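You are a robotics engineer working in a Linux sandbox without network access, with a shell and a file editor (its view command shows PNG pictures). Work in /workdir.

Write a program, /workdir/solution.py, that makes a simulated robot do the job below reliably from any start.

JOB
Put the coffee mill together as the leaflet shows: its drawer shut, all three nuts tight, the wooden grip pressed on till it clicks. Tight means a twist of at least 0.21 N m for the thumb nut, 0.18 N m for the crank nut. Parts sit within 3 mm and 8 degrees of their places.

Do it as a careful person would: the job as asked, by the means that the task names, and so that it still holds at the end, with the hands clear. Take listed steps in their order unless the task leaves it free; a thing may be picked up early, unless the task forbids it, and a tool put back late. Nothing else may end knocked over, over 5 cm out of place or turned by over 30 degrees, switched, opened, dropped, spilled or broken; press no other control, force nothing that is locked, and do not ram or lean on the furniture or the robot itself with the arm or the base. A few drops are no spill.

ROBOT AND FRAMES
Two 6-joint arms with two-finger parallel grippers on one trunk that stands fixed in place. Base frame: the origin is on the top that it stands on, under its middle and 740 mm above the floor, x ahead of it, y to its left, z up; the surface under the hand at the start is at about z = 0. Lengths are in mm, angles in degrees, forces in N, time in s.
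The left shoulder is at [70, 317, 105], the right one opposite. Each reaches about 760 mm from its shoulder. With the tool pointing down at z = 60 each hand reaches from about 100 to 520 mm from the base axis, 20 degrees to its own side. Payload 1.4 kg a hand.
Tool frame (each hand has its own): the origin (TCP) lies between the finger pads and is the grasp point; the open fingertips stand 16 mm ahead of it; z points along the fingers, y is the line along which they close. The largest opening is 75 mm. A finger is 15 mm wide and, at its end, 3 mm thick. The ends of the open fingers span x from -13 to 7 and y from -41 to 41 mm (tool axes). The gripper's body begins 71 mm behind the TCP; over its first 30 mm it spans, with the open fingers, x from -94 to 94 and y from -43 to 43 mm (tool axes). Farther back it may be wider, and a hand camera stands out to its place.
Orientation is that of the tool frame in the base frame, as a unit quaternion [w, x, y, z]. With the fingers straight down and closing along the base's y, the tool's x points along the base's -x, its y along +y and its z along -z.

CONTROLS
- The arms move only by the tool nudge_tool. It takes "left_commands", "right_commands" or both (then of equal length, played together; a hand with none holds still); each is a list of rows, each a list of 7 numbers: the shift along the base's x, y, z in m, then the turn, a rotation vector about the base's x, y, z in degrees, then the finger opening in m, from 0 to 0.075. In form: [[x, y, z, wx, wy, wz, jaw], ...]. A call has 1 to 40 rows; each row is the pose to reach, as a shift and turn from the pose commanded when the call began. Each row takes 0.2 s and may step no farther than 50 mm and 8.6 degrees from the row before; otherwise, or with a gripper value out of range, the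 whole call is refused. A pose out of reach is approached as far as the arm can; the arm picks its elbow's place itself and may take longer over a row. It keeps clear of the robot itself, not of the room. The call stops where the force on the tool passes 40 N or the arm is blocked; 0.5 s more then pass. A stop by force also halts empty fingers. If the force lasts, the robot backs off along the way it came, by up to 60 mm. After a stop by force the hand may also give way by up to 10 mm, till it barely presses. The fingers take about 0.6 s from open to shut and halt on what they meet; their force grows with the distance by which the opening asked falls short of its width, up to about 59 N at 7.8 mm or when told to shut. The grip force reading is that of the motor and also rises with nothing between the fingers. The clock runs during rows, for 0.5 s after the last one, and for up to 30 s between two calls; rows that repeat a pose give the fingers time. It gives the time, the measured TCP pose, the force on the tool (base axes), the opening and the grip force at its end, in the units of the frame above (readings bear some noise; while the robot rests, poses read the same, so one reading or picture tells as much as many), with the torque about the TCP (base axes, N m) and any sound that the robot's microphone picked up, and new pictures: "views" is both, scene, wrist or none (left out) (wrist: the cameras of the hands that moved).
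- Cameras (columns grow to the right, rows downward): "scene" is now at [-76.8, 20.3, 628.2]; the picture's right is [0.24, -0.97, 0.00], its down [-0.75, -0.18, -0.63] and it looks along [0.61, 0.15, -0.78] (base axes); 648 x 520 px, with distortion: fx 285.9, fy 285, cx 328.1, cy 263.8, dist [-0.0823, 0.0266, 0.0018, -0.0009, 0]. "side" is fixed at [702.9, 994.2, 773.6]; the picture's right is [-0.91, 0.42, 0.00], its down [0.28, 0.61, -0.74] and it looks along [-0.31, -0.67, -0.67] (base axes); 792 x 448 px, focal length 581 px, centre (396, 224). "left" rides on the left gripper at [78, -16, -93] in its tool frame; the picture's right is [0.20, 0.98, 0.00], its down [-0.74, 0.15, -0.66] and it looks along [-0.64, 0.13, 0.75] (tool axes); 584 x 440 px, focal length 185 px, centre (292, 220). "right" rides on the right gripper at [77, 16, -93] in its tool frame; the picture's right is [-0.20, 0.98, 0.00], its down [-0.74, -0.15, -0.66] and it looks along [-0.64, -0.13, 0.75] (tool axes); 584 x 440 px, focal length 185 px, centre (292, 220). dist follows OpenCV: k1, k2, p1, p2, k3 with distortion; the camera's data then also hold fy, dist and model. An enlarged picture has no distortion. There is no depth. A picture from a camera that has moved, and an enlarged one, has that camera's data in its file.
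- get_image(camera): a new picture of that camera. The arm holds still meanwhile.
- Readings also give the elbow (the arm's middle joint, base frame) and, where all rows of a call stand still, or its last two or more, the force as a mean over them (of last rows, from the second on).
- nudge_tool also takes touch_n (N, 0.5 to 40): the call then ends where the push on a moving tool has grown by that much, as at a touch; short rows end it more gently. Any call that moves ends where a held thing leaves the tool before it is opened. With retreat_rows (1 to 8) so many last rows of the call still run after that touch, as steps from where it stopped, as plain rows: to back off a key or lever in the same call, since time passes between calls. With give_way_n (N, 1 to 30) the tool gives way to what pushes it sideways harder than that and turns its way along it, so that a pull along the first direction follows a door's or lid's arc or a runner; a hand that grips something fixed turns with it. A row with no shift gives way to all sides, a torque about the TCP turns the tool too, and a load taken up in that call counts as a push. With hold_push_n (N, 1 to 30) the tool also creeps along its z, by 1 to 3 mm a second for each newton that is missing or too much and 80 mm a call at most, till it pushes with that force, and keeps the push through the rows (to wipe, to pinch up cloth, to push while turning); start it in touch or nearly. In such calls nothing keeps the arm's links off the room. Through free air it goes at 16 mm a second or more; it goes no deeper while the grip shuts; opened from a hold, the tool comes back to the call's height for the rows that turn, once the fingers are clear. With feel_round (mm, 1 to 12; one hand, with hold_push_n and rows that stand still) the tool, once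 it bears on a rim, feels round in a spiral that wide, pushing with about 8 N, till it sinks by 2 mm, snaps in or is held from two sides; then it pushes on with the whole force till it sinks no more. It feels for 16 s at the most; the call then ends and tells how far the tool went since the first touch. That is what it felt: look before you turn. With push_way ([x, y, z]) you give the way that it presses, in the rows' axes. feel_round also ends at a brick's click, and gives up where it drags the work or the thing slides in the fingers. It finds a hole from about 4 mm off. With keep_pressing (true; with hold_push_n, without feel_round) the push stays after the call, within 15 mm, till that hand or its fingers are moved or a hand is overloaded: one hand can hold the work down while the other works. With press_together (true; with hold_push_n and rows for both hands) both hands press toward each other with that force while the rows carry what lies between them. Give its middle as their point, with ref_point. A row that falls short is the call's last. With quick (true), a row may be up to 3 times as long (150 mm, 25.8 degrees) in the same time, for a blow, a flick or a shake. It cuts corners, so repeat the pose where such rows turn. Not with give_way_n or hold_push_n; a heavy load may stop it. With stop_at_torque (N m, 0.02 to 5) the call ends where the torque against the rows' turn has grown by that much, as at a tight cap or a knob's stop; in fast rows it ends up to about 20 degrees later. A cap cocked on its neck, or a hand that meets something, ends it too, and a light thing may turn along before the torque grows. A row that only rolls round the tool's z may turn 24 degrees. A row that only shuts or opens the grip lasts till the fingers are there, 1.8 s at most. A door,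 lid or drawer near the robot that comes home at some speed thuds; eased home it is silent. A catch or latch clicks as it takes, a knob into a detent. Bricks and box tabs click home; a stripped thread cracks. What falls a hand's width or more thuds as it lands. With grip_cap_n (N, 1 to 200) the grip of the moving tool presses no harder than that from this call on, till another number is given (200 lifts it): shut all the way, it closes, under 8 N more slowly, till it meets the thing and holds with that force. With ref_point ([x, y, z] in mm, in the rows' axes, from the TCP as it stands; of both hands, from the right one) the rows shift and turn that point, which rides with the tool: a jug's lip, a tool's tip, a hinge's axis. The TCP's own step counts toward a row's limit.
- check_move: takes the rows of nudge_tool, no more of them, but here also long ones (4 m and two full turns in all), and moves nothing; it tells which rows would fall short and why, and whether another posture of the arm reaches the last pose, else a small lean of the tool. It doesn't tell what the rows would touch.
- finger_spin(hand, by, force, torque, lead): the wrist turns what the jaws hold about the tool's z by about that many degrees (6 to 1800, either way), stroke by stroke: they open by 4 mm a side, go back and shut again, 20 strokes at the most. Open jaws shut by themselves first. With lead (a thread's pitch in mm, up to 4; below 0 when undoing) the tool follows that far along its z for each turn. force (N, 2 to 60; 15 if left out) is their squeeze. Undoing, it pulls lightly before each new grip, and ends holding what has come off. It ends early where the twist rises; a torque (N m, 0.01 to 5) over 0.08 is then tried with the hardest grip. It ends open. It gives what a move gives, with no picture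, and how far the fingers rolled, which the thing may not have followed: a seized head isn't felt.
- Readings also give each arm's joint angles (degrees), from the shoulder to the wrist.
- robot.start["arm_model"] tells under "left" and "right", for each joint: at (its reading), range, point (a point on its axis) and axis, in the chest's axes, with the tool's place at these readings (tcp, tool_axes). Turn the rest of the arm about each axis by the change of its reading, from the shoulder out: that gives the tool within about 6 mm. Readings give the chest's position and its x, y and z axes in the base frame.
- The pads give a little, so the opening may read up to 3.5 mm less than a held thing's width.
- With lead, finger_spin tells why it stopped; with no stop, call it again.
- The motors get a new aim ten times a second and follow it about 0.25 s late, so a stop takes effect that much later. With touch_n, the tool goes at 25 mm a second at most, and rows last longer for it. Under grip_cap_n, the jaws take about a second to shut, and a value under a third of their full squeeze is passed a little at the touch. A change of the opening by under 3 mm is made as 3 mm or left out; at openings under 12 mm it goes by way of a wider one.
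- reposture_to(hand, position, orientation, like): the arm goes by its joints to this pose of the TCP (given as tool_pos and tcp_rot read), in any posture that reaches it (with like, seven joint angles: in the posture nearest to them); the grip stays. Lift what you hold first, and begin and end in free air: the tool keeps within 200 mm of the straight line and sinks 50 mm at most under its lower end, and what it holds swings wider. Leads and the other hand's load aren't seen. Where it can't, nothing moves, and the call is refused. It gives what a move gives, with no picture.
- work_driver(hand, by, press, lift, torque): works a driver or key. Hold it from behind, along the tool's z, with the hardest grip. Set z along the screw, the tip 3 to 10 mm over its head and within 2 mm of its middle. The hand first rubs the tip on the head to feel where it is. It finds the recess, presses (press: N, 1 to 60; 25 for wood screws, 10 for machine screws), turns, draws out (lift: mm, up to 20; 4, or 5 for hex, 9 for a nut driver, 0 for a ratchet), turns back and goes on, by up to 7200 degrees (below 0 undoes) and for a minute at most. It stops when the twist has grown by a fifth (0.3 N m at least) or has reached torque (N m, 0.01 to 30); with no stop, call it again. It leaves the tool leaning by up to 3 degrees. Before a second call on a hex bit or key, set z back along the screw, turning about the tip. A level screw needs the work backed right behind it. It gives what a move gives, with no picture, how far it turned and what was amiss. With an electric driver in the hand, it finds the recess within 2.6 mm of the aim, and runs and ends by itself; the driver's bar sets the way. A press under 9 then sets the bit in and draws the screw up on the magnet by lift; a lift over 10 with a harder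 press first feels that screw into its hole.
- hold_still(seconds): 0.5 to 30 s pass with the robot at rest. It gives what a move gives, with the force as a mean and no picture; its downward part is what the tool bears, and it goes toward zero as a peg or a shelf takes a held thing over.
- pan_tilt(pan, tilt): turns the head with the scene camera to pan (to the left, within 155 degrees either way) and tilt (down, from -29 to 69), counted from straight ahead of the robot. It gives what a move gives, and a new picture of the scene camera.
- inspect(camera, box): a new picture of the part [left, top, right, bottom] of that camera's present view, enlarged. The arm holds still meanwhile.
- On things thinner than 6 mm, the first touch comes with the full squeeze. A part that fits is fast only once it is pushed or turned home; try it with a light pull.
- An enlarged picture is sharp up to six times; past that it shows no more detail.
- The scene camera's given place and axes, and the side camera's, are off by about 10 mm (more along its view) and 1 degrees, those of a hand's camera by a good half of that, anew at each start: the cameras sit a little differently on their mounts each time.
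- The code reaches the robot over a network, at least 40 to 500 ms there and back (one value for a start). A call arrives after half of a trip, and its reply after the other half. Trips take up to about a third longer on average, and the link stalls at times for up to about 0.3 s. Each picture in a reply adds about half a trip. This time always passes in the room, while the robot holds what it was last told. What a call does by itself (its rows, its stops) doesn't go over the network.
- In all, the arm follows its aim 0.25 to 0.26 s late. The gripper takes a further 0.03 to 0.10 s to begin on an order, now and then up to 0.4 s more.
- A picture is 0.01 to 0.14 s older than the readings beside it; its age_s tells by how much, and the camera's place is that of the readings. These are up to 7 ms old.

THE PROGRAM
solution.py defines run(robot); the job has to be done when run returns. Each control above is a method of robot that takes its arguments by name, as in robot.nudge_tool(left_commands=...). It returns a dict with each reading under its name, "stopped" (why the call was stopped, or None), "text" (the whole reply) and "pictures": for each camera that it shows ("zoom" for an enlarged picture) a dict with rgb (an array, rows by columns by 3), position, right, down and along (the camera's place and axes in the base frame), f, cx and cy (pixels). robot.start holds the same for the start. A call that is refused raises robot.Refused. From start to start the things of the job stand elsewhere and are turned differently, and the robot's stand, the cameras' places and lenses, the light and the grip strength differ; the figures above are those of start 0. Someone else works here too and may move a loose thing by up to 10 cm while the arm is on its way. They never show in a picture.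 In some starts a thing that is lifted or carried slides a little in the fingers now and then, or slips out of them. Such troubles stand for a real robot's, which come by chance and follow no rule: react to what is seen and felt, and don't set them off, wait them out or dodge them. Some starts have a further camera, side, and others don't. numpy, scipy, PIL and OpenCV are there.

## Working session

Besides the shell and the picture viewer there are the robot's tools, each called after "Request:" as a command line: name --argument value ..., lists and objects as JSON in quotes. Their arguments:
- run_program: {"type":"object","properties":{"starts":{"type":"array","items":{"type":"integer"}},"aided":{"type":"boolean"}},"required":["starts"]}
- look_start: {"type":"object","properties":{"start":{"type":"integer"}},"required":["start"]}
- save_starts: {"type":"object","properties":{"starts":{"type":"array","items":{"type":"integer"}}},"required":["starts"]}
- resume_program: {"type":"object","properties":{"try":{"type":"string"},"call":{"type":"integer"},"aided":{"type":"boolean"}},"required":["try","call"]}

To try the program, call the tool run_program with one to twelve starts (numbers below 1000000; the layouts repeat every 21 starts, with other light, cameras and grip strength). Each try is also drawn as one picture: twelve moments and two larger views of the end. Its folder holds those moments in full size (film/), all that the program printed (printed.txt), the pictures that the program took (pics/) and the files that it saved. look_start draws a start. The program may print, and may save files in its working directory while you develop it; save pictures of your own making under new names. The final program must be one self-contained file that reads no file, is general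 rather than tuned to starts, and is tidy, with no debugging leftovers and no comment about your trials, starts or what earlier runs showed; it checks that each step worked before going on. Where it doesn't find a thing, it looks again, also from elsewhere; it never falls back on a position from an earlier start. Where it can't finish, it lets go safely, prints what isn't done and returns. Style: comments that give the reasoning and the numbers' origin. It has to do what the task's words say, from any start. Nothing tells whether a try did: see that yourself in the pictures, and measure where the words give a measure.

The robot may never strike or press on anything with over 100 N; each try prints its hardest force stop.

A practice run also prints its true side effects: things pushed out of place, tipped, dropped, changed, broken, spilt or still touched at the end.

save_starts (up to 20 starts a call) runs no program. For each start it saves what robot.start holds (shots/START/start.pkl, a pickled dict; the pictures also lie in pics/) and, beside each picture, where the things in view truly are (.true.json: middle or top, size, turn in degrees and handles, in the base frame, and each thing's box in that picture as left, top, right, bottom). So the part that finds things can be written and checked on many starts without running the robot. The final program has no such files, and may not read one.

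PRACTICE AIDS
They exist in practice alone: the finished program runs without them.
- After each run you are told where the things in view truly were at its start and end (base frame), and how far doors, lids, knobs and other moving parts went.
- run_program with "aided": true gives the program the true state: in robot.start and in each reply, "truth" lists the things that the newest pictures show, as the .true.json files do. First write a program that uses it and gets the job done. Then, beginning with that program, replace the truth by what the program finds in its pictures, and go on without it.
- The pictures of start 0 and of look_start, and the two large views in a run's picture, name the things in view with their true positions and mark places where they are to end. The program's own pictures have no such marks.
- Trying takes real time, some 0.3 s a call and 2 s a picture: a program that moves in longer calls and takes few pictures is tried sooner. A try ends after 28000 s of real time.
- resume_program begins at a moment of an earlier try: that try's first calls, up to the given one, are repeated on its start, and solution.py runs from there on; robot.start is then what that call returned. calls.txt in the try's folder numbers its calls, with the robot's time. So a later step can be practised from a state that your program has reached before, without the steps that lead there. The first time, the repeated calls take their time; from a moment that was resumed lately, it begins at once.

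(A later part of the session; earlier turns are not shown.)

```bash
cd /workdir && cat src/b_mesh.py src/x_dev.py tmp/x2.py tmp/rv.py && grep -n "^def \|^class " src/a_geom.py src/d_vision.py src/f_room.py && sed -n '/^def patches/,/^def [a-z]*(.*):$/p' src/d_vision.py
```

```text
# --------------------------------------------------------------------------------------
# Meshes, for drawing a thing's edges into a picture and for telling what hides what.
# --------------------------------------------------------------------------------------

class Mesh:
    """Triangles, each with the name of its paint, and the edges between them."""

    def __init__(self, points, faces, paints, edges=None):
        self.points, self.faces, self.paints = np.asarray(points, float), np.asarray(faces), np.asarray(paints)
        a, b, c = self.points[self.faces].transpose(1, 0, 2)
        normals = np.cross(b - a, c - a)
        self.areas = np.linalg.norm(normals, axis=1) / 2
        self.normals = normals / (2 * self.areas[:, None] + 1e-12)
        self.edges = self._find_edges() if edges is None else edges      # two ends, two faces
        left, right = self.edges[:, 2], self.edges[:, 3]
        # A bend of over 28 degrees, or a change of paint, shows as a line from any side.
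        self.creased = (((self.normals[left] * self.normals[right]).sum(1) < 0.88)
                        | (self.paints[left] != self.paints[right]))

    def _find_edges(self):
        owner = {}
        for k, (a, b, c) in enumerate(self.faces.tolist()):
            owner.update({(a, b): k, (b, c): k, (c, a): k})
        return np.array([(a, b, k, owner[b, a]) for (a, b), k in owner.items() if a < b and (b, a) in owner])

    def __add__(self, other):
        n, m = len(self.points), len(self.faces)
        return Mesh(np.vstack([self.points, other.points]), np.vstack([self.faces, other.faces + n]),
                    np.concatenate([self.paints, other.paints]), np.vstack([self.edges, other.edges + (n, n, m, m)]))

    def at(self, T):
        return Mesh(apply(T, self.points), self.faces, self.paints, self.edges)


def join(meshes):
    return sum(meshes[1:], meshes[0])


def loft(loops, paint, hollow=False):
    """Skin over anticlockwise loops of equally many points, from the bottom up. A hollow body's
    loops go up outside and down inside; any other gets a cap at each end."""
    loops = np.asarray(loops, float)
    count, n = loops.shape[:2]
    paints = [paint] * (count + 1) if isinstance(paint, str) else list(paint)
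    i, j = np.arange(n), (np.arange(n) + 1) % n
    points, faces, colours = list(loops.reshape(-1, 3)), [], []
    for k in range(count if hollow else count - 1):
        low, high = k * n, (k + 1) % count * n
        faces += [np.c_[low + i, low + j, high + j], np.c_[low + i, high + j, high + i]]
        colours += [paints[k]] * (2 * n)
    if not hollow:
        points += [loops[0].mean(0), loops[-1].mean(0)]
        top = (count - 1) * n
        faces += [np.c_[j, i, np.full(n, count * n)], np.c_[top + i, top + j, np.full(n, count * n + 1)]]
        colours += [paints[0]] * n + [paints[count - 2]] * n
    return Mesh(points, np.vstack(faces), colours)


def level(outline, z):
    return np.c_[outline, np.full(len(outline), float(z))]


def circle(radius, n=36):
    a = np.arange(n) * 2 * np.pi / n
    # The corners stand out by as much as the sides fall short, so the mean radius is true.
    return np.c_[np.cos(a), np.sin(a)] * radius * (1 + (np.pi / n) ** 2 / 3)


def polygon(flats, sides, n=36, first=0.0):
    """A regular polygon, given across its flats, drawn with n points; a corner lies at `first`."""
    a = np.radians(first) + np.arange(n) * 2 * np.pi / n
    off = (a - np.radians(first)) % (2 * np.pi / sides) - np.pi / sides
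    return np.c_[np.cos(a), np.sin(a)] * (flats / 2 / np.cos(off))[:, None]


def rounded(width, depth, radius, per_corner=5):
    corners = ((1, 1), (-1, 1), (-1, -1), (1, -1))
    return np.array([vec(sx * (width / 2 - radius), sy * (depth / 2 - radius)) + radius * along(90 * k + a)[:2]
                     for k, (sx, sy) in enumerate(corners) for a in np.linspace(0, 90, per_corner)])


def lathe(profile, paint, hollow=True, n=36):
    """A turned part from (radius, height) pairs."""
    return loft([level(circle(r, n), z) for r, z in profile], paint, hollow)


def prism(outline, low, high, paint):
    return loft([level(outline, low), level(outline, high)], paint)


def cuboid(x0, x1, y0, y1, z0, z1, paint):
    return prism(np.array([(x0, y0), (x1, y0), (x1, y1), (x0, y1)], float), z0, z1, paint)


# ---- development only ----
import pickle, os, traceback
np.set_printoptions(precision=1,suppress=True,linewidth=220)
_LOG=open('log.txt','a')
_CALLS=open('replies.txt','a')
def log(*a):
    print(*a,file=_LOG,flush=True)
def truth_things(t):
    t=t['things'] if isinstance(t,dict) else t
    out={}
    for x in t: out[x['name']+('2' if x['name'] in out else '')]=x
    return out
TRUTH={}; _T0=time.time()
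class Spy:
    def __init__(s,robot):
        s._r=robot; s.start=robot.start; s.Refused=robot.Refused; s.n=0; s.calls=0; s.clock=0; s.truth=robot.start.get('truth'); s.last=robot.start
        if s.truth: TRUTH.update(truth_things(s.truth))
    def __getattr__(s,name):
        f=getattr(s._r,name)
        def call(**k):
            r=f(**k); s.calls+=1; s.clock=r.get('clock',s.clock)
            if 'left_tool_pos' in r: s.last=r
            if r.get('truth'): s.truth=r['truth']; TRUTH.update(truth_things(s.truth))
            extra=[l for l in r['text'].split('\n') if not l.startswith(('left_','right_','chest','clock','head pan','truth'))] if name not in('inspect','get_image') else []
            side='left' if 'left_commands' in k else 'right' if 'right_commands' in k else None
            print('#%d %.1f [%.0f] %s'%(s.calls,s.clock,time.time()-_T0,name),[len(v) if isinstance(v,list) else v for v in k.values()],[l[:400] for l in extra],
                  side and name!='check_move' and (side,r[side+'_tool_pos'],r[side+'_force'],r[side+'_finger_gap'],r[side+'_grasp_force'],r[side+'_joint angles']),file=_CALLS,flush=True)
            if r.get('stopped') or name!='check_move' and any(w in r['text'] for w in ('sound','heard','click','thud','crack','reach')): log('   !! #%d %.0fs %s'%(s.calls,s.clock,name),r.get('stopped'),[e[:200] for e in extra])
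            return r
        return call
_look=Rig.look
def _look2(self,name,points=None,around=0.0):
    v=_look(self,name,points,around); s=self.robot; v.n=s.n
    d=dict(f=v.f,cx=v.centre[0]+.5,cy=v.centre[1]+.5,camera=v.camera,name=name,given=v.given,x=self.bearings.x.copy(),P=self.bearings.P.astype(np.float32),mounts=self.bearings.mounts,truth=s.truth,call=s.calls,
           q={k:a.q for k,a in self.arms.items()},gap={k:a.gap for k,a in self.arms.items()},T={k:a.T for k,a in self.arms.items()},
           things=[(t.kind.name,t.T) for t in getattr(self,'things',[])],
           png=cv2.imencode('.jpg',v.rgb[...,::-1],[cv2.IMWRITE_JPEG_QUALITY,97])[1])
    pickle.dump(d,open('v%03d.pkl'%s.n,'wb')); s.n+=1
    return v
Rig.look=_look2
NAMES={'mill case':(CASE,(0,8)),'grounds drawer':(DRAWER,(0,-33.5)),'outer burr':(BURR,(0,0)),'steel spindle':(SPINDLE,(0,0)),'thrust washer':(WASHER,(0,0)),'cone burr':(CONE,(0,0)),'spindle sleeve':(SLEEVE,(0,0)),'red hopper':(HOPPER,(0,0)),'hopper cover':(COVER,(0,0)),'notched grind ring':(GRIND_RING,(0,0)),'lock ring':(LOCK_RING,(0,0)),'crank arm':(CRANK,(-34.5,0)),'thumb nut':(THUMB_NUT,(0,0)),'thumb nut2':(THUMB_NUT,(0,0)),'crank nut':(CRANK_NUT,(0,0)),'wooden crank grip':(GRIP,(0,0))}
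def true_pose(n,t=None):
    t=t or TRUTH[n]; k,off=NAMES[n]
    return flat(*t['centre'][:2],t['yaw'],t['foot_top_z'][0])@pose((*off,0))
def truth_of(b,thing):
    """the true pose of a thing in the true case's frame, from the newest picture"""
    c=[(norm(vec(*x['centre'])-thing.middle),x) for x in b.robot.truth or [] if x['name'] in NAMES and NAMES[x['name']][0] is thing.kind]
    if not c or 'mill case' not in TRUTH: return ''
    x=min(c,key=lambda c:c[0])[1]; T=inv(true_pose('mill case'))@true_pose(x['name'],x)
    return 'TRUE %s yaw %.0f tilt %s'%(T[:3,3],yaw_of(T),x['tilt'])
def _d(x):
    if isinstance(x,Thing): return x.kind.name
    if isinstance(x,Kind): return x.name
    if isinstance(x,Arm): return x.side
    if isinstance(x,Way): return 'way(%s lean %.0f w%.0f score %.0f extra %s blk %s)'%(x.side,math.degrees(math.acos(np.clip(-x.grasp.tool[2,2],-1,1))),x.grasp.width,x.score,x.extra if np.isscalar(x.extra) else '',[t.kind.name for t in x.blockers])
    if isinstance(x,Fit): return 'fit(%.2f n%d s%.1f %s)'%(x.cover,x.count,x.strain,x.step)
    if isinstance(x,np.ndarray) and x.size==3: return str(x)
    if isinstance(x,tuple): return ' '.join(map(_d,x)).strip()
    if isinstance(x,(str,bool,type(None))): return str(x)
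    if isinstance(x,(int,float)): return '%.1f'%x
    return ''
def _at(b): return '#%d %.0fs'%(b.robot.calls,b.robot.clock)
def _after(cls,name):
    f=getattr(cls,name)
    def w(self,*a,**k):
        r=f(self,*a,**k); t=next((x for x in a if isinstance(x,Thing)),None) or next((x.held for x in a if isinstance(x,Arm)),None)
        log('      %s v%d #%d'%(name,self.robot.n-1,self.robot.calls),_d(a),'=>',_d(r),truth_of(self,t) if t and name in('sight_seated','sight_tilt') else ''); return r
    setattr(cls,name,w)
def _before(cls,name):
    f=getattr(cls,name)
    def w(self,*a,**k):
        log('  >',name,_at(self),'cpu %.0f'%time.process_time(),_d(a)); return f(self,*a,**k)
    setattr(cls,name,w)
for _n in ('sight_case','sight_fingers','sight_loose','sight_seated','sight_held','sight_tilt','sight_spindle'): _after(Bench,_n)
for _n in ('take_thing','put_down','rake','slide_case','clear','put_away','find_all','confirm','forget','reach_crank','screw','swing_crank','feel_in'): _before(Mill,_n)
_adopt=Survey.adopt
def _adopt2(self,t):
    _adopt(self,t); log('      FOUND',t.kind.name,t.middle,'%.0f'%yaw_of(t.T),'v%d'%(self.robot.n-1))
Survey.adopt=_adopt2
_sink=Hands.sink
def _sink2(self,arm,T,*a,**k):
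    C=inv(self.bearings.case()); H=arm.hold if arm.held else np.eye(4); p0=(C@arm.T@H)[:3,3]; r=_sink(self,arm,T,*a,**k)
    log('        sink #%d'%self.robot.calls,r,p0,'->',(C@arm.T@H)[:3,3],'short %.1f'%(arm.T[2,3]-T[2,3]),'F',self.robot.last[arm.side+'_force']); return r
Hands.sink=_sink2
def _stroked(self,nut,arm,helper,tight,angle):
    k=self.k=getattr(self,'k',0)+1 if nut.turned>130 else 0
    if self.robot.truth and (tight or k%6==2): self.robot.get_image(camera='scene')
    log('        stroke',k,_at(self),'twist %.2f gap %.1f turned %.2f %s %.0f'%(self.robot.last[arm.side+'_torque'][2],arm.gap,nut.turned/360,'TIGHT' if tight else '',angle),'lag',(arm.aimed-arm.T)[:3,3],'%.1f'%rotvec(arm.aim@inv(arm.read))[2],'z %.1f'%nut.seat[2,3],helper and (helper.aimed-helper.T)[:3,3] if helper else '',truth_of(self,nut) if tight or k%6==2 else '')
Mill.stroked=_stroked
def _troubled(self,t):
    log('  TROUBLE',_at(self),t,[f.name for f in traceback.extract_tb(t.__traceback__)][1:])
    if not isinstance(t,Trouble): log('CRASH',traceback.format_exc())
Mill.troubled=_troubled
def _shared():
    g=globals(); out={n:v for n,v in g.items() if isinstance(v,(Kind,type)) and n[0]!='_'}
    for k,gs in GRASPS.items(): out.update({'%s/%d'%(k.name,i):x for i,x in enumerate(gs+SHIFTS.get(k,[]))})
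    return out
def dump(b,tag):
    b.take(b.robot.hold_still(seconds=0.5)); ids={id(v):n for n,v in _shared().items()}; ids[id(b.robot)]='robot'
    class P(pickle.Pickler):
        def persistent_id(s,o): return ids.get(id(o))
    lenses=b.lenses; b.lenses={n:{k:(v if k!='rgb' else np.broadcast_to(np.uint8(0),v.shape[:2]+(0,))) for k,v in l.items()} for n,l in lenses.items()}
    P(open('state_%s.pkl'%tag,'wb')).dump((b,TRUTH,b.robot.calls,b.robot.n)); b.lenses=lenses
def load_state(f,robot):
    sh=_shared(); sh['robot']=robot
    class U(pickle.Unpickler):
        def persistent_load(s,n): return sh[n]
    b,t,robot.calls,robot.n=U(open(f,'rb')).load(); TRUTH.update(t)
    b.__dict__.setdefault('refuted',[])
    for x in b.things: x.__dict__.setdefault('faint',False)
    return b
def report(b):
    if not b.robot.truth: return
    b.robot.get_image(camera='scene')
    for t in b.things:
        if t.seat is not None: log('END',t.kind.name,truth_of(b,t))
def drive(b,first=0,last=99):
    steps=b.steps()
    try:
        for k,step in list(enumerate(steps))[first:last]:
            log('STEP',k,step[0],_at(b),'cpu %.0f'%time.process_time(),'real %.0f'%(time.time()-_T0)); b.insist(*step[1:]); dump(b,k+1); log('   state',k+1,'call',b.robot.calls)
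        log('ALL DONE',_at(b))
    except Trouble as e: log('FAILED',_at(b),e); print('FAILED',e)
    except Exception: log('CRASH',_at(b),traceback.format_exc()); print('CRASH'); return
    b.stand_clear(); report(b); import resource; log('FINISHED',_at(b),'rss',resource.getrusage(resource.RUSAGE_SELF).ru_maxrss//1024,'cpu %.0f'%time.process_time(),'real %.0f'%(time.time()-_T0))
def run(robot):
    drive(Mill(Spy(robot)))

def trs(b,kind):
    return [x for x in b.robot.truth or [] if x['name'] in NAMES and NAMES[x['name']][0] is kind]
def run(robot):
    b=Mill(Spy(robot)); b.insist(b.survey); dump(b,1); log('   state 1 call',b.robot.calls)
    b.missing=lambda:[]
    dice=np.random.default_rng(int(b.the(CASE).middle[0]*10)); dropped=[]
    for kind in (THUMB_NUT,CRANK_NUT,CONE,SLEEVE,COVER,BURR,GRIND_RING,LOCK_RING,WASHER,GRIP,CRANK,HOPPER,DRAWER):
        try:
            t=b.the(kind); J=Judge(b,[t])
            way=best(w for side in SIDES for gr in GRASPS[kind] for w in J.picks(kind,t.T,side,gr)[:1] if not w.blockers and not w.tight)
            if not way: log('NOWAY',kind.name); continue
            b.take_thing(t,way); arm=b.arms[way.side]
            spots=list(itertools.islice(b.spots(t,None,[arm.side]),6)); done=False
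            for spot in spots:
                for _ in range(6):
                    lean=math.degrees(math.acos(-arm.T[2,2]))+dice.choice([0,15,30,-30,55,-55])
                    T=pose((*spot,dice.uniform(130,210)),tool_rot(heading(vec(*spot,0)-ARM_FOOT[arm.side]),lean))
                    if slack(arm.side,T)>3 and b.room(arm).at(T,75)>25: done=True; break
                if done: break
            if done: b.travel(arm,T)
            p=t.middle; arm.held=t.holder=None; b.things.remove(t)
            arm.play([shifted(arm.aim,vec(0,12*k,8*k)) for k in (1,2,3)],min(75,arm.grasp.width+12))
            b.robot.hold_still(seconds=6); b.park(arm); b.look('scene')
            known=[o.middle for o in b.things if o.kind is kind]
            xs=[x for x in trs(b,kind) if all(norm(vec(*x['centre'])-m)>12 for m in known)]
            log('DROP',kind.name,p,[(x['centre'],x['yaw'],x['tilt']) for x in xs],'v%d'%(b.robot.n-1))
            if not xs: continue
            c=vec(*xs[0]['centre']); r=max(kind.radius,kind.height/2)
            dummy=Kind('dummy',BLOCK.mesh,[post(r,0,2*c[2]+5)]); 
            b.look('scene',c+np.outer((-r,r),X)+0*Y,25+r/2); log('   scene v%d'%(b.robot.n-1))
            if xs[0]['tilt']>15 or kind is GRIP:
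                arm=b.go_and_see(c,(220,280,340))
                if arm: b.look(arm.side,c,30+r); log('   hand v%d'%(b.robot.n-1))
            o=Thing(kind,flat(*c[:2],xs[0]['yaw'])@pose(-kind.middle*(1,1,0)),b); o.blocks=lambda c=c,r=r:placed_blocks([post(r,0,2*c[2]+5)],flat(*c[:2])); o.kind=BLOCK
            b.things.append(o); dropped.append(o)
        except Trouble as e:
            log('trouble',kind.name,e); b.recover()
            for arm in b.arms.values():
                if arm.held: b.let_go(arm)
        except StopIteration: log('gone',kind.name)
    b.park(); del b.missing; b.things=[t for t in b.things if t not in dropped]; b.look('scene'); dump(b,2); log('   state 2 call',b.robot.calls)
from tmp.fake import *
def bench(f):
    """a Mill around a saved view"""
    v=dev.loadview(g,f); d=v.d; b=Mill.__new__(Mill); b.robot=None; b.refuted=[]; b.shunned=[]; b.table=None; b.bearings=Bearings(d['mounts']); b.bearings.x=d['x'].copy(); b.bearings.P=d['P'].astype(float)
    b.arms={s:Arm(s,b) for s in SIDES}
    for s,a in b.arms.items(): a.q=d['q'][s]; a.gap=d['gap'][s]
    K={k.name:k for k in g.values() if isinstance(k,Kind)}; b.things=[Thing(K[n],T,b) for n,T in d['things']]
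    run=os.path.dirname(f); b.table_tints={}
    for x in sorted(glob.glob(run+'/v0[0-3]?.pkl')):
        w=dev.loadview(g,x)
        if w.name not in b.table_tints and w.f<300: b.table_tints[w.name]=table_tint(w)
    b.blank_arms(v); b.look=lambda *a,**k:v; b.given=lambda n:v.given
    return b,v
src/a_geom.py:19:def vec(*values):
src/a_geom.py:23:def unit(v):
src/a_geom.py:28:def norm(v):
src/a_geom.py:32:def wrap(angle, period=360.0):
src/a_geom.py:36:def rot(rotvec):
src/a_geom.py:41:def rotvec(R):
src/a_geom.py:45:def rx(a):
src/a_geom.py:50:def ry(a):
src/a_geom.py:55:def rz(a):
src/a_geom.py:60:def pose(p=(0, 0, 0), R=None):
src/a_geom.py:68:def flat(x, y, yaw=0.0, z=0.0):
src/a_geom.py:73:def inv(T):
src/a_geom.py:77:def apply(T, points):
src/a_geom.py:81:def shifted(T, shift):
src/a_geom.py:85:def turned(T, turn, about):
src/a_geom.py:91:def between(A, B, share):
src/a_geom.py:96:def apart(A, B):
src/a_geom.py:101:def heading(v):
src/a_geom.py:105:def along(angle):
src/a_geom.py:109:def yaw_of(T):
src/a_geom.py:113:def tilt_of(T):
src/a_geom.py:117:def tool_rot(facing, lean=0.0):
src/a_geom.py:140:def joints_from_reading(side, angles):
src/a_geom.py:145:def reading_from_joints(side, q):
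src/a_geom.py:150:def arm_points(side, q):
src/a_geom.py:162:def forward(side, q):
src/a_geom.py:166:def solve_arm(side, T):
src/a_geom.py:185:def slack(side, T):
src/d_vision.py:7:class View:
src/d_vision.py:68:def camera_pose(picture):
src/d_vision.py:73:def hidden(local_points, solids, tolerance=0.6):
src/d_vision.py:91:def solids_in(view, mesh, T, others):
src/d_vision.py:96:def outline(view, mesh, T, others=(), count=350):
src/d_vision.py:120:def patches(view, mesh, T, others=(), count=200):
src/d_vision.py:133:def edge_points(mesh, edge, share):
src/d_vision.py:139:def drawn_at(view, T, points, directions):
src/d_vision.py:147:def nearest_edges(view, at, normals, reach):
src/d_vision.py:165:def best_shifts(view, at, normals, reach, shrink, count=1):
src/d_vision.py:184:def spread(shift, turn, axes=None):
src/d_vision.py:190:def stepped(T, step, pivot):
src/d_vision.py:195:def motion_rows(view, world, pivot):
src/d_vision.py:204:class Fit:
src/d_vision.py:219:def refine(views, mesh, T0, prior, pivot, others=(), step=None, reaches=(7, 5, 3.5, 2.5, 2), count=350):
src/d_vision.py:253:def locate(view, mesh, T0, prior, pivot=None, others=(), turns=(0,), tries=2, more_views=(), restarts=0):
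src/f_room.py:7:def finger_balls():
src/f_room.py:31:def hand_balls(gap, camera):
src/f_room.py:37:def link_balls(side, q):
src/f_room.py:46:def placed_blocks(blocks, T):
src/f_room.py:53:def gaps_to(blocks, balls):
src/f_room.py:63:def blocks_near(blocks, balls):
src/f_room.py:68:def least_gap(balls, others):
src/f_room.py:72:def balls_of(kind):
src/f_room.py:85:class Room:
def patches(view, mesh, T, others=(), count=200):
    """Points spread evenly over the mesh as it shows: the points, their paints, and whether each is in sight."""
    corners = mesh.points[mesh.faces]
    toward = apply(inv(T), view.camera[:3, 3]) - corners[:, 0]
    shown = np.cumsum(np.maximum((toward * mesh.normals).sum(1), 0) * mesh.areas)
    face = np.searchsorted(shown, (np.arange(count) + 0.5) / count * shown[-1])
    points = np.einsum("nk,nkj->nj", np.random.default_rng(0).dirichlet((1, 1, 1), count), corners[face])
    own = ~hidden(view.local(apply(T, points)), solids_in(view, mesh, T, ())[:1])
    local = view.local(apply(T, points[own]))
    seen = (local[:, 2] > 12) & view.inside(view.pixels(local)) & ~hidden(local, solids_in(view, mesh, T, others)[1:])
    return points[own], mesh.paints[face[own]], seen


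def edge_points(mesh, edge, share):
    """The points themselves and their edges' directions, in the mesh's frame."""
    a, b = mesh.points[mesh.edges[edge, 0]], mesh.points[mesh.edges[edge, 1]]
    return a + share[:, None] * (b - a), (b - a) / (np.linalg.norm(b - a, axis=1, keepdims=True) + 1e-12)


def drawn_at(view, T, points, directions):
    """Where edge points fall in the picture, and the unit normals of their edges there."""
    at = view.project(apply(T, points))
    run = view.project(apply(T, points + 0.1 * directions)) - at
    run /= np.linalg.norm(run, axis=1, keepdims=True) + 1e-12
    return at, np.c_[-run[:, 1], run[:, 0]]


def nearest_edges(view, at, normals, reach):
    """For each point, the offset along its normal to the likeliest edge within reach (pixels),
    and how clear that edge is, from 0 to 1."""
    scale = 1 if reach < 8 else 2 if reach < 16 else 4      # a wide search heeds bold edges only
    steps = np.arange(-math.ceil(reach / scale) - 2, math.ceil(reach / scale) + 2.01, 0.5) * scale
    run = np.c_[normals[:, 1], -normals[:, 0]]
    line = at[:, None] + steps[None, :, None] * normals[:, None]
    profile = sum(view.sample(line + s * run[:, None], view.blurred(scale)) for s in (-2.0, 0.0, 2.0)) / 3
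    slope = np.linalg.norm(profile[:, 4:] - profile[:, :-4], axis=2) / 2
    before, here, after = slope[:, :-2], slope[:, 1:-1], slope[:, 2:]
    offsets = steps[3:-3]
    clear = here ** 2 / (here ** 2 + 3.0 ** 2 * scale)
    worth = np.where((here >= before) & (here > after), clear * np.exp(-0.5 * (offsets / (0.6 * reach)) ** 2), 0)
    i, k = np.arange(len(at)), worth.argmax(1)
    fine = 0.25 * (before - after)[i, k] / np.minimum((before - 2 * here + after)[i, k], -1e-6)
    return offsets[k] + scale * np.clip(fine, -0.25, 0.25), np.where(worth[i, k] > 0, clear[i, k], 0)


def best_shifts(view, at, normals, reach, shrink, count=1):
    """The shifts of the whole outline, within reach (pixels), that lay it best on the edges."""
    grain = view.grain(shrink)
    r = int(reach / shrink) + 1
    spots = np.round(at / shrink).astype(int)
    low, high = spots.min(0), spots.max(0) + 1
    template = np.zeros((high[1] - low[1], high[0] - low[0], 2), np.float32)
    np.add.at(template, (spots[:, 1] - low[1], spots[:, 0] - low[0]),
              np.c_[normals[:, 0] ** 2 - normals[:, 1] ** 2, 2 * normals[:, 0] * normals[:, 1]])
    padded = np.pad(grain, ((r + 1, r + 1), (r + 1, r + 1), (0, 0)))
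    window = padded[low[1] + 1:high[1] + 2 * r + 1, low[0] + 1:high[0] + 2 * r + 1]
    score = cv2.matchTemplate(np.ascontiguousarray(window), template, cv2.TM_CCORR) / len(at)
    y, x = np.mgrid[-r:r + 1, -r:r + 1]
    score *= 1 - 0.15 * (x * x + y * y) / r ** 2
    peaks = np.argwhere(score == ndimage.maximum_filter(score, 5))
    peaks = peaks[np.argsort(-score[peaks[:, 0], peaks[:, 1]])[:count]]
    return [(float(score[j, i]), vec(i - r, j - r) * shrink) for j, i in peaks]


def spread(shift, turn, axes=None):
```

```bash
cd /workdir && sed -n '100,135p' src/a_geom.py && sed -n '184,299p' src/d_vision.py && sed -n '40,125p' src/f_room.py && cat tmp/fake.py tmp/why.py | head -120
```

```text
def heading(v):
    return math.degrees(math.atan2(v[1], v[0]))


def along(angle):
    return rz(angle)[:, 0]


def yaw_of(T):
    return heading(T[:3, 0])


def tilt_of(T):
    return math.degrees(math.acos(np.clip(T[2, 2], -1, 1)))


def tool_rot(facing, lean=0.0):
    """Tool axes with the jaws closing level. The hand camera looks toward `facing`; a positive
    lean tips the fingers that way too (camera low), a negative one lifts the camera."""
    return rz(facing) @ ry(180 - lean)


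# --------------------------------------------------------------------------------------
# Arm kinematics. The link lengths and ranges are those of robot.start["arm_model"].
# Joints, alike for both arms: azimuth, shoulder, elbow, wrist pitch, wrist yaw, roll.
# --------------------------------------------------------------------------------------

SIDES = ("left", "right")
ARM_FOOT = {"left": vec(60, 300, 105), "right": vec(60, -300, 105)}
SHOULDER_OUT, UPPER_ARM, FOREARM, WRIST = 20.0, 264.0, vec(-60, 0, 245), 74.0
HAND = vec(44, 0, 166.3)            # the TCP, from where the wrist's yaw and roll axes cross
FOREARM_LENGTH = norm(FOREARM)
FOREARM_BEND = math.degrees(math.atan2(-FOREARM[0], FOREARM[2]))
# The elbow is straight at FOREARM_BEND. It is kept 15 degrees short of that, which leaves 4 mm
# of reach for corrections. The rest stay 4 degrees inside their stops.
def spread(shift, turn, axes=None):
    """Covariance of a pose's error (shift, then turn) from standard deviations along given axes."""
    A = np.kron(np.eye(2), np.eye(3) if axes is None else axes[:3, :3])
    return A @ np.diag(np.r_[np.broadcast_to(shift, 3), np.broadcast_to(turn, 3)] ** 2 + 1e-8) @ A.T


def stepped(T, step, pivot):
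    """T after a step (shift, turn about the pivot) in base axes."""
    return shifted(turned(T, step[3:], pivot), step[:3])


def motion_rows(view, world, pivot):
    """How the pixels of these points move with each of a step's six numbers."""
    local = view.local(world)
    dx = np.c_[np.ones(len(local)), np.zeros(len(local)), -local[:, 0] / local[:, 2]]
    dy = np.c_[np.zeros(len(local)), np.ones(len(local)), -local[:, 1] / local[:, 2]]
    d = np.stack([dx, dy], 1) @ view.camera[:3, :3].T * (view.f / local[:, 2])[:, None, None]
    return np.concatenate([d, np.cross((world - pivot)[:, None], d) * np.pi / 180], 2)


class Fit:
    """A fitted pose: its covariance, and the share of the outline that lies on real edges."""

    def __init__(self, T, cover=0.0, count=0, covariance=None, step=None, strain=0.0):
        self.T, self.cover, self.count, self.covariance = T, cover, count, covariance
        self.step, self.strain = np.zeros(6) if step is None else step, strain

    @property
    def p(self):
        return self.T[:3, 3]

    def merit(self):
        return self.cover - 0.004 * self.strain ** 2


def refine(views, mesh, T0, prior, pivot, others=(), step=None, reaches=(7, 5, 3.5, 2.5, 2), count=350):
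    """Gauss-Newton on the distances between the drawn and the seen edges, held toward T0 by the prior."""
    step = np.zeros(6) if step is None else step.copy()
    stiffness = np.linalg.inv(prior)
    fit = Fit(T0)
    for round_, reach in enumerate(reaches):
        T = stepped(T0, step, pivot)
        if round_ in (0, len(reaches) - 3):
            marks = [edge_points(mesh, *outline(view, mesh, T, others, count)) for view in views]
        rows, misses, clears = [], [], []
        for view, (points, directions) in zip(views, marks):
            if len(points):
                at, normals = drawn_at(view, T, points, directions)
                miss, clear = nearest_edges(view, at, normals, reach)
                rows.append(np.einsum("nk,nkj->nj", normals, motion_rows(view, apply(T, points), pivot + step[:3])))
                misses.append(miss)
                clears.append(clear)
        if sum(map(len, misses)) < 12:
            return Fit(T)
        J, miss, clear = np.vstack(rows), np.concatenate(misses), np.concatenate(clears)
        change = np.zeros(6)
        for _ in range(4):
            left = miss - J @ change
            # Neighbouring points err alike, so all of them together count as 60 of 0.5 px each.
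            weight = clear / (1 + (left / (0.3 * reach)) ** 2) ** 2 * min(1, 60 / len(miss)) / max(0.5, reach / 8) ** 2
            information = J.T @ (J * weight[:, None]) + stiffness
            change = np.linalg.solve(information, J.T @ (weight * miss) - stiffness @ step)
        step += change
        cover = float(np.mean(clear * np.exp(-0.5 * ((miss - J @ change) / 1.2) ** 2)))
        fit = Fit(stepped(T0, step, pivot), cover, len(miss), np.linalg.inv(information), step,
                  float(np.sqrt(step @ stiffness @ step)))
    return fit


def locate(view, mesh, T0, prior, pivot=None, others=(), turns=(0,), tries=2, more_views=(), restarts=0):
    """Find a mesh near T0: slide its outline over the picture as far as the prior allows, at
    each of the turns about its own axis, then refine the best places from coarse to fine.
    Restarts shake the best fit loose from where it may have caught on the wrong edges."""
    pivot = apply(T0, mesh.points.mean(0)) if pivot is None else pivot
    starts = []
    for turn in turns:
        T = T0 @ pose(R=rz(turn))
        points, directions = edge_points(mesh, *outline(view, mesh, T, others, 200))
        if len(points) < 12:
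            continue
        rows = motion_rows(view, apply(T, points), pivot)
        G = rows.mean(0)
        scatter = G @ prior @ G.T + np.eye(2) * 0.01
        reach = min(3 * math.sqrt(np.linalg.eigvalsh(scatter)[1]) + 3, 300)
        gain = prior @ G.T @ np.linalg.inv(scatter)
        # What a shift can't mend: how far the outline may still be warped, in pixels.
        rest = prior - gain @ G @ prior
        warp = math.sqrt(np.einsum("nki,ij,nkj->", rows, rest, rows) / len(rows))
        # The outline is tried nearer and farther too, along the way it warps most.
        root = np.linalg.cholesky(rest + 1e-9 * np.eye(6))
        worst = root @ np.linalg.svd(rows.reshape(-1, 6) @ root, full_matrices=False)[2][0]
        for share in (0,) if warp < 2 else (0, -1.2, 1.2) if warp < 6 else (0, -0.7, 0.7, -1.4, 1.4, -2.1, 2.1):
            at, normals = drawn_at(view, stepped(T, share * worst, pivot), points, directions)
            seen = view.inside(at)
            if seen.sum() >= 12:
                shrink = 4 if warp > 6 else 2 if warp > 2 or reach > 60 and np.ptp(at, axis=0).max() > 70 else 1
                starts += [(score * (1 - 0.02 * share ** 2), T, share * worst + gain @ shift, warp)
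                           for score, shift in best_shifts(view, at[seen], normals[seen], reach, shrink, tries)]
    starts.sort(key=lambda start: -start[0])
    fits = [refine([view, *more_views], mesh, T, prior, pivot, others, step,
                   [r for r in (24, 16, 11) if r < 2 * warp] + [7, 5, 3.5, 2.5, 2])
            for score, T, step, warp in starts[:tries] if score > 0.6 * starts[0][0]]
    best = max(fits, key=Fit.merit, default=Fit(T0))
    dice = np.random.default_rng(0)
    for attempt in range(restarts if fits else 0):
        # Two starts that end at one well covered place are enough.
        if best.cover > 0.6 and sum(fit.cover > best.cover - 0.03 for fit in fits) >= 2:
            break
        origin = stepped(best.T, np.r_[-best.step[:3], 0, 0, 0], pivot)
        origin = stepped(origin, np.r_[0, 0, 0, -best.step[3:]], pivot)
        shake = np.linalg.cholesky(prior) @ dice.normal(0, 0.25 + 0.25 * (attempt % 3), 6)
        # The outline's middle stays where it was found; only its warp changes.
        fits.append(refine([view, *more_views], mesh, origin, prior, pivot, others, best.step + shake - gain @ G @ shake,
                           [r for r in (32, 24, 16, 16, 11, 11) if r < 3 * warp] + [7, 7, 5, 3.5, 2.5, 2], 200))
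        best = max(fits, key=Fit.merit)
    return best
    knee = elbow + rz(q[0]) @ ry(q[1] + q[2]) @ vec(FOREARM[0], 0, 55)
    steps = np.linspace(0, 1, 5)[:, None]
    centres = np.vstack([shoulder + (0.2 + 0.8 * steps) * (elbow - shoulder), knee + steps * (wrist - knee), (wrist + cross) / 2, cross])
    return np.c_[centres, [50] * 5 + [42] * 5 + [45, 45]], T


def placed_blocks(blocks, T):
    """Blocks in the base frame: x, y, cosine, sine, half length, half width, rounding, bottom, top."""
    blocks = np.asarray(blocks, float)
    centres = apply(T, np.c_[blocks[:, :2], np.zeros(len(blocks))])
    return np.c_[centres[:, :2], np.tile(T[:2, 0], (len(blocks), 1)), blocks[:, 2:5], blocks[:, 5:] + T[2, 3]]


def gaps_to(blocks, balls):
    """The distance from each ball (rows) to each block (columns); below 0 they overlap."""
    dx, dy = balls[:, :1] - blocks[:, 0], balls[:, 1:2] - blocks[:, 1]
    u = np.abs(dx * blocks[:, 2] + dy * blocks[:, 3]) - blocks[:, 4]
    v = np.abs(dy * blocks[:, 2] - dx * blocks[:, 3]) - blocks[:, 5]
    aside = np.hypot(np.maximum(u, 0), np.maximum(v, 0)) + np.minimum(np.maximum(u, v), 0) - blocks[:, 6]
    above = np.maximum(blocks[:, 7] - balls[:, 2:3], balls[:, 2:3] - blocks[:, 8])
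    return np.hypot(np.maximum(aside, 0), np.maximum(above, 0)) + np.minimum(np.maximum(aside, above), 0) - balls[:, 3:]


def blocks_near(blocks, balls):
    reach = blocks[:, 4:7].sum(1, keepdims=True) + 60
    return ((blocks[:, :2] + reach > balls[:, :2].min(0)) & (blocks[:, :2] - reach < balls[:, :2].max(0))).all(1)


def least_gap(balls, others):
    return float((cdist(balls[:, :3], others[:, :3]) - balls[:, 3:] - others[:, 3]).min())


def balls_of(kind):
    """Balls that fill a part's blocks, for when it is carried."""
    balls = []
    for x, y, a, b, rounding, low, high in kind.blocks:
        half = vec(a + rounding, b + rounding, (high - low) / 2)
        radius = min(half.min(), 12)
        grid = [np.linspace(-h + radius, h - radius, math.ceil((h - radius) / max(radius, 6)) + 1) for h in half]
        for u, v, w in itertools.product(*grid):
            out = math.hypot(u, v) / max(rounding - radius, 1e-6) if a == b == 0 else 0
            balls.append((x + u / max(out, 1), y + v / max(out, 1), (low + high) / 2 + w, radius))
    return np.array(balls)


class Room:
    """What one arm has to keep clear of, and paths through it."""

    def __init__(self, side, camera, blocks, other_arm, limits=()):
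        self.side, self.camera, self.other_arm = side, camera, other_arm
        own, other = (placed_blocks(FOOT, flat(*ARM_FOOT[name][:2])) for name in (side, SIDES[side == "left"]))
        self.column, self.solids = own[:1], np.vstack([placed_blocks(POLE, np.eye(4)), own[1:], other, *blocks])
        self.robot = np.vstack([self.solids[:len(POLE)], own, other, placed_blocks([post(75, 0, 400)], flat(*other[0, :2]))])
        self.limits = np.vstack([np.empty((0, 9)), *limits])        # the wall and the like, which the upper arm can't reach
        self._hands = {}

    def balls(self, q, gap, load=None):
        """The arm at these true joint angles; `load` is balls in the tool frame."""
        if gap not in self._hands:
            self._hands[gap] = hand_balls(gap, self.camera)
        hand = self._hands[gap] if load is None else np.vstack([self._hands[gap], load])
        links, T = link_balls(self.side, q)
        return np.vstack([links, np.c_[apply(T, hand[:, :3]), hand[:, 3]]])

    def gaps(self, q, balls):
        """The clearance of each ball."""
        links, hand = balls[:FINGERS.start], balls[FINGERS.start:]
        gaps = balls[:, 2] - balls[:, 3]
        # With the wrist over its own column, the controller no longer knows which way to swing.
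        own = min(gaps_to(self.column, hand).min() - 3, least_gap(hand[-40:], links[:4]),
                  ((links[[9, 11], :2] - ARM_FOOT[self.side][:2]) @ along(q[0])[:2]).min() - 50)
        # The controller itself keeps the arm off the robot, so a third of the margin does there.
        gaps[0] = min(gaps[0], 3 * own, gaps_to(self.limits, balls[4:]).min(initial=999))
        if self.other_arm is not None:
            # It wants up to 45 mm between the arms, and the usual margin of 18 then leaves 55.
            gaps[0] = min(gaps[0], 0.4 * (least_gap(balls[::2], self.other_arm) - 10))
        near = blocks_near(self.solids, balls)
        return np.minimum(gaps, gaps_to(self.solids[near], balls).min(1)) if near.any() else gaps

    def crowding(self, balls):
        """By how much the arm comes within 55 mm of the robot, where the controller may refuse to go."""
        return max(55 - gaps_to(self.robot, balls[5::2]).min(), 0)

    def at_joints(self, q, gap, load=None):
        return float(self.gaps(q, self.balls(q, gap, load)).min())

import dev,json,sys,time,glob,os,pickle,numpy as np
g=dev.load(*[os.path.basename(f)[:-3] for f in sorted(glob.glob('/workdir/src/[a-w]_*.py'))]); globals().update(g)
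src=open('/workdir/src/x_dev.py').read(); exec(src[src.index('NAMES='):src.index('def true_pose')])
L=json.load(open('/workdir/layouts.json'))
import sys; argv=sys.argv[1:]; sys.argv=sys.argv[:1]
from tmp.sim import *
def why(b,thing,grasps=None,n=3):
    J=Judge(b,[thing]); out=[]
    for side in SIDES:
        res=[]
        for gi,gr in enumerate(grasps or GRASPS[thing.kind]):
            for turn in likes(thing.kind,thing.T):
                tool=thing.T@turn@gr.tool; ps=[tool,backed_off(tool,40)]; sl=min(slack(side,T) for T in ps)
                if sl<1: res.append((-200+sl,gi,'slack')); continue
                gs=[J.rooms[side].gaps(q,J.rooms[side].balls(q,gr.opening)) for q in [solve_arm(side,T) for T in ps]]; gp=np.min(gs,0)
                res.append((round(gp.min(),1),gi,'ball %d/%d'%(gp.argmin(),len(gp)),round(heading(-tool[:3,0]))))
        print('  ',side,sorted(res,key=lambda r:-r[0])[:n])
def upto(k,n):
    b=Fake(k)
    for st in b.steps()[:n]: b.insist(*st[1:])
    return b
```

```bash
cd /workdir && cp -r src src_044 && grep -h "DROP" runs/043_start*/log.txt runs/044_start*/log.txt | cut -c1-150 | awk '{print}' | sed 's/  */ /g' | sort | cut -c1-120 | head -150
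```

```text
DROP cone burr [ 118.8 -101.8 184.5] [([87.0, 183.0, 11.0], 46.0, 105)] v47
DROP cone burr [ 470.4 -325.5 145.2] [([458.0, -322.0, 11.0], -112.0, 105)] v43
DROP cone burr [368.8 75.4 179.8] [([466.0, 10.0, 11.0], 156.0, 105)] v43
DROP cone burr [422.7 -44.6 185.4] [([531.0, 49.0, 11.0], -88.0, 0)] v49
DROP cone burr [449.5 -67.7 175.4] [([550.0, -16.0, 12.0], 123.0, 87)] v51
DROP crank arm [114.4 -76.3 134.2] [([127.0, -148.0, 14.0], -74.0, 0)] v75
DROP crank arm [188. 599.4 182.2] [([220.0, 665.0, 14.0], -108.0, 0)] v54
DROP crank arm [189.3 598.3 134.1] [([270.0, 716.0, 14.0], -74.0, 0)] v78
DROP crank arm [191.8 0.1 190.9] [([223.0, -145.0, 14.0], -71.0, 0)] v82
DROP crank arm [265.9 99. 155. ] [([292.0, 93.0, 14.0], 77.0, 0)] v40
DROP crank arm [291.8 528.4 184.7] [([249.0, 513.0, 14.0], 51.0, 0)] v44
DROP crank arm [312.9 499.5 174. ] [([333.0, 512.0, 14.0], -145.0, 0)] v84
DROP crank arm [318.2 628.9 193. ] [([436.0, 778.0, 12.0], -98.0, 90)] v78
DROP crank arm [344.3 653.8 170.5] [([318.0, 636.0, 14.0], 43.0, 0)] v45
DROP crank arm [366.3 549.7 177.6] [([400.0, 553.0, 14.0], -157.0, 0)] v82
DROP crank arm [491.1 173.9 181.7] [([644.0, 150.0, 8.0], -9.0, 170)] v42
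DROP crank arm [518.9 248.9 208.9] [([544.0, 258.0, 14.0], 163.0, 0)] v52
DROP crank arm [519.2 275.9 163.8] [([545.0, 260.0, 14.0], -166.0, 0)] v40
DROP crank nut [ 346.1 -222.9 152.3] [([420.0, -200.0, 10.0], -180.0, 0)] v39
DROP crank nut [141.7 133.8 156. ] [([137.0, 170.0, 10.0], 124.0, 180)] v44
DROP crank nut [218.8 55.6 136.6] [([215.0, 56.0, 10.0], 72.0, 180)] v46
DROP drawer [320.3 681.2 136.9] [([344.0, 698.0, 22.0], -36.0, 0)] v93
DROP drawer [475.8 396.1 122.4] [([459.0, 395.0, 22.0], 112.0, 0)] v88
DROP drawer [555.9 224.2 188.2] [([704.0, 225.0, 22.0], -167.0, 0)] v90
DROP drawer [606.3 1.6 48.1] [([602.0, -16.0, 22.0], 175.0, 0)] v44
DROP grind ring [166.5 -82.3 171.8] [([191.0, -171.0, 6.0], -121.0, 0)] v62
DROP grind ring [219.6 -18.5 155.2] [([230.0, -5.0, 6.0], 15.0, 0)] v63
DROP grind ring [241.5 -80. 175.3] [([235.0, -59.0, 6.0], 46.0, 180)] v63
DROP grind ring [294.2 -81.3 153.1] [([285.0, -63.0, 6.0], -105.0, 180)] v62
DROP grind ring [344.6 -46.2 178.3] [([342.0, -41.0, 19.0], 131.0, 90)] v69
DROP grind ring [392.2 173. 164.6] [([391.0, 177.0, 6.0], -112.0, 0)] v60
DROP hopper [ 221.2 -160.2 195.6] [([230.0, -203.0, 29.0], -151.0, 0)] v86
DROP hopper [ 580. -150.3 53.2] [([584.0, -124.0, 29.0], 172.0, 0)] v47
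DROP hopper [344.2 402.4 133.1] [([408.0, 453.0, 29.0], -116.0, 0)] v82
DROP hopper [361.2 384.3 55.2] [([364.0, 384.0, 29.0], -93.0, 0)] v58
DROP hopper [416.4 393.5 56.4] [([405.0, 384.0, 29.0], -102.0, 0)] v44
DROP hopper [419.7 351.8 175.2] [([494.0, 335.0, 29.0], -107.0, 91)] v86
DROP hopper [471.8 454. 161.9] [([468.0, 456.0, 29.0], 7.0, 0)] v88
DROP hopper [501.9 582.2 123.3] [([468.0, 602.0, 29.0], -89.0, 91)] v83
DROP hopper [541.9 335.7 54. ] [([525.0, 349.0, 29.0], -163.0, 0)] v48
DROP hopper [545.5 325.7 167.4] [([527.0, 337.0, 29.0], -159.0, 0)] v79
DROP hopper [576.3 -32.5 53.1] [([575.0, -31.0, 29.0], 150.0, 0)] v56
DROP hopper [603.5 328. 57.4] [([596.0, 335.0, 29.0], -122.0, 0)] v49
DROP hopper cover [189.5 577.7 137.1] [([196.0, 581.0, 8.0], 110.0, 0)] v60
DROP hopper cover [319.9 480.7 140.5] [([320.0, 482.0, 8.0], 83.0, 0)] v53
DROP hopper cover [348.5 430.6 177. ] [([490.0, 483.0, 8.0], 81.0, 180)] v53
DROP hopper cover [422.8 275.6 127.5] [([435.0, 278.0, 8.0], 20.0, 0)] v52
DROP lock ring [ 371.1 -273. 177.8] [([388.0, -273.0, 4.0], 162.0, 180)] v67
DROP lock ring [ 374.9 -326. 202.5] [([506.0, -383.0, 4.0], 52.0, 180)] v67
DROP lock ring [144.9 -33.8 133.3] [([198.0, -224.0, 4.0], 110.0, 180)] v68
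DROP lock ring [245.2 -34.1 195.5] [([239.0, -17.0, 4.0], -65.0, 180)] v64
DROP lock ring [299.9 -67.2 181. ] [([440.0, 92.0, 4.0], 165.0, 0)] v66
DROP lock ring [319.8 71.9 176. ] [([318.0, 67.0, 13.0], 48.0, 90)] v74
DROP outer burr [167.5 31.1 145.9] [([199.0, 111.0, 11.0], -123.0, 180)] v57
DROP outer burr [295. 530.3 152.3] [([303.0, 540.0, 11.0], 43.0, 0)] v59
DROP outer burr [343.6 427.7 147.9] [([300.0, 410.0, 11.0], -116.0, 180)] v58
DROP outer burr [349.3 479.4 164.7] [([513.0, 564.0, 11.0], -67.0, 180)] v64
DROP outer burr [368. 503.5 132.2] [([357.0, 507.0, 11.0], 91.0, 0)] v56
DROP outer burr [394.1 350.8 140.8] [([376.0, 356.0, 11.0], -110.0, 0)] v58
DROP sleeve [ 496.9 -197.4 152.8] [([477.0, -199.0, 9.0], -74.0, 90)] v52
DROP sleeve [193. 82.5 178.2] [([241.0, 156.0, 9.0], 112.0, 90)] v48
DROP sleeve [194.5 111.1 170.5] [([148.0, -84.0, 9.0], -174.0, 90)] v48
DROP sleeve [219.5 18.2 160.1] [([231.0, -11.0, 14.0], -76.0, 0)] v53
DROP sleeve [318. 22.1 172.3] [([421.0, -44.0, 14.0], 51.0, 0)] v48
DROP sleeve [321.8 41.8 147.7] [([218.0, 143.0, 14.0], -129.0, 0)] v56
DROP spindle [ 141.2 -127.9 206.7] [([114.0, -48.0, 6.0], -168.0, 92)] v35
DROP spindle [ 465. -124.3 173.1] [([387.0, -171.0, 6.0], 116.0, 92)] v40
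DROP spindle [117.3 -78. 199.3] [([99.0, 22.0, 6.0], -170.0, 92)] v35
DROP spindle [118.6 33.7 158.4] [([137.0, 126.0, 6.0], 172.0, 92)] v47
DROP spindle [191.8 -18.9 173. ] [([232.0, 64.0, 6.0], -155.0, 92)] v37
DROP spindle [192.5 19. 170.3] [([181.0, 173.0, 6.0], -80.0, 92)] v37
DROP spindle [241. -25.3 170.2] [([218.0, 8.0, 6.0], -149.0, 92)] v39
DROP spindle [345.2 -52. 161. ] [([418.0, -73.0, 6.0], 100.0, 92)] v49
DROP thrust washer [ 373.1 -196.2 183.4] [([494.0, -143.0, 4.0], -36.0, 180)] v73
DROP thrust washer [ 374.7 -118.6 175.4] [([496.0, -22.0, 4.0], -55.0, 180)] v72
DROP thrust washer [348.7 -34.4 147.1] [([355.0, -35.0, 4.0], -97.0, 0)] v69
DROP thrust washer [372.1 325.5 175.6] [([715.0, 367.0, 4.0], -69.0, 180)] v72
DROP thrust washer [426.2 67. 147.5] [([506.0, 10.0, 4.0], 167.0, 180)] v79
DROP thrust washer [471.1 401.7 180.8] [([425.0, 401.0, 4.0], -128.0, 180)] v70
DROP thumb nut [ 367.8 -172.5 185.3] [([364.0, -176.0, 8.0], 33.0, 0)] v42
DROP thumb nut [ 376.6 -144.2 198.1] [([485.0, -87.0, 8.0], -43.0, 0)] v39
DROP thumb nut [ 419.1 -249.1 118.1] [([424.0, -247.0, 8.0], 80.0, 0)] v35
DROP thumb nut [220.9 85.1 167.2] [([247.0, 140.0, 15.0], 157.0, 90)] v41
DROP thumb nut [293.5 503.6 172.6] [([367.0, 582.0, 8.0], 69.0, 180)] v39
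DROP thumb nut [394.6 -97.1 146.9] [([397.0, -94.0, 8.0], -18.0, 0)] v42
DROP thumb nut [446.5 173.2 196.2] [([377.0, 93.0, 8.0], 51.0, 180)] v42
DROP wooden grip [162.9 69.8 134.8] [([209.0, 222.0, 13.0], 20.0, 86)] v73
DROP wooden grip [189.1 2.7 149.9] [([229.0, -148.0, 13.0], -38.0, 86)] v77
DROP wooden grip [380.9 299.4 163. ] [([478.0, 347.0, 13.0], 53.0, 86)] v77
```

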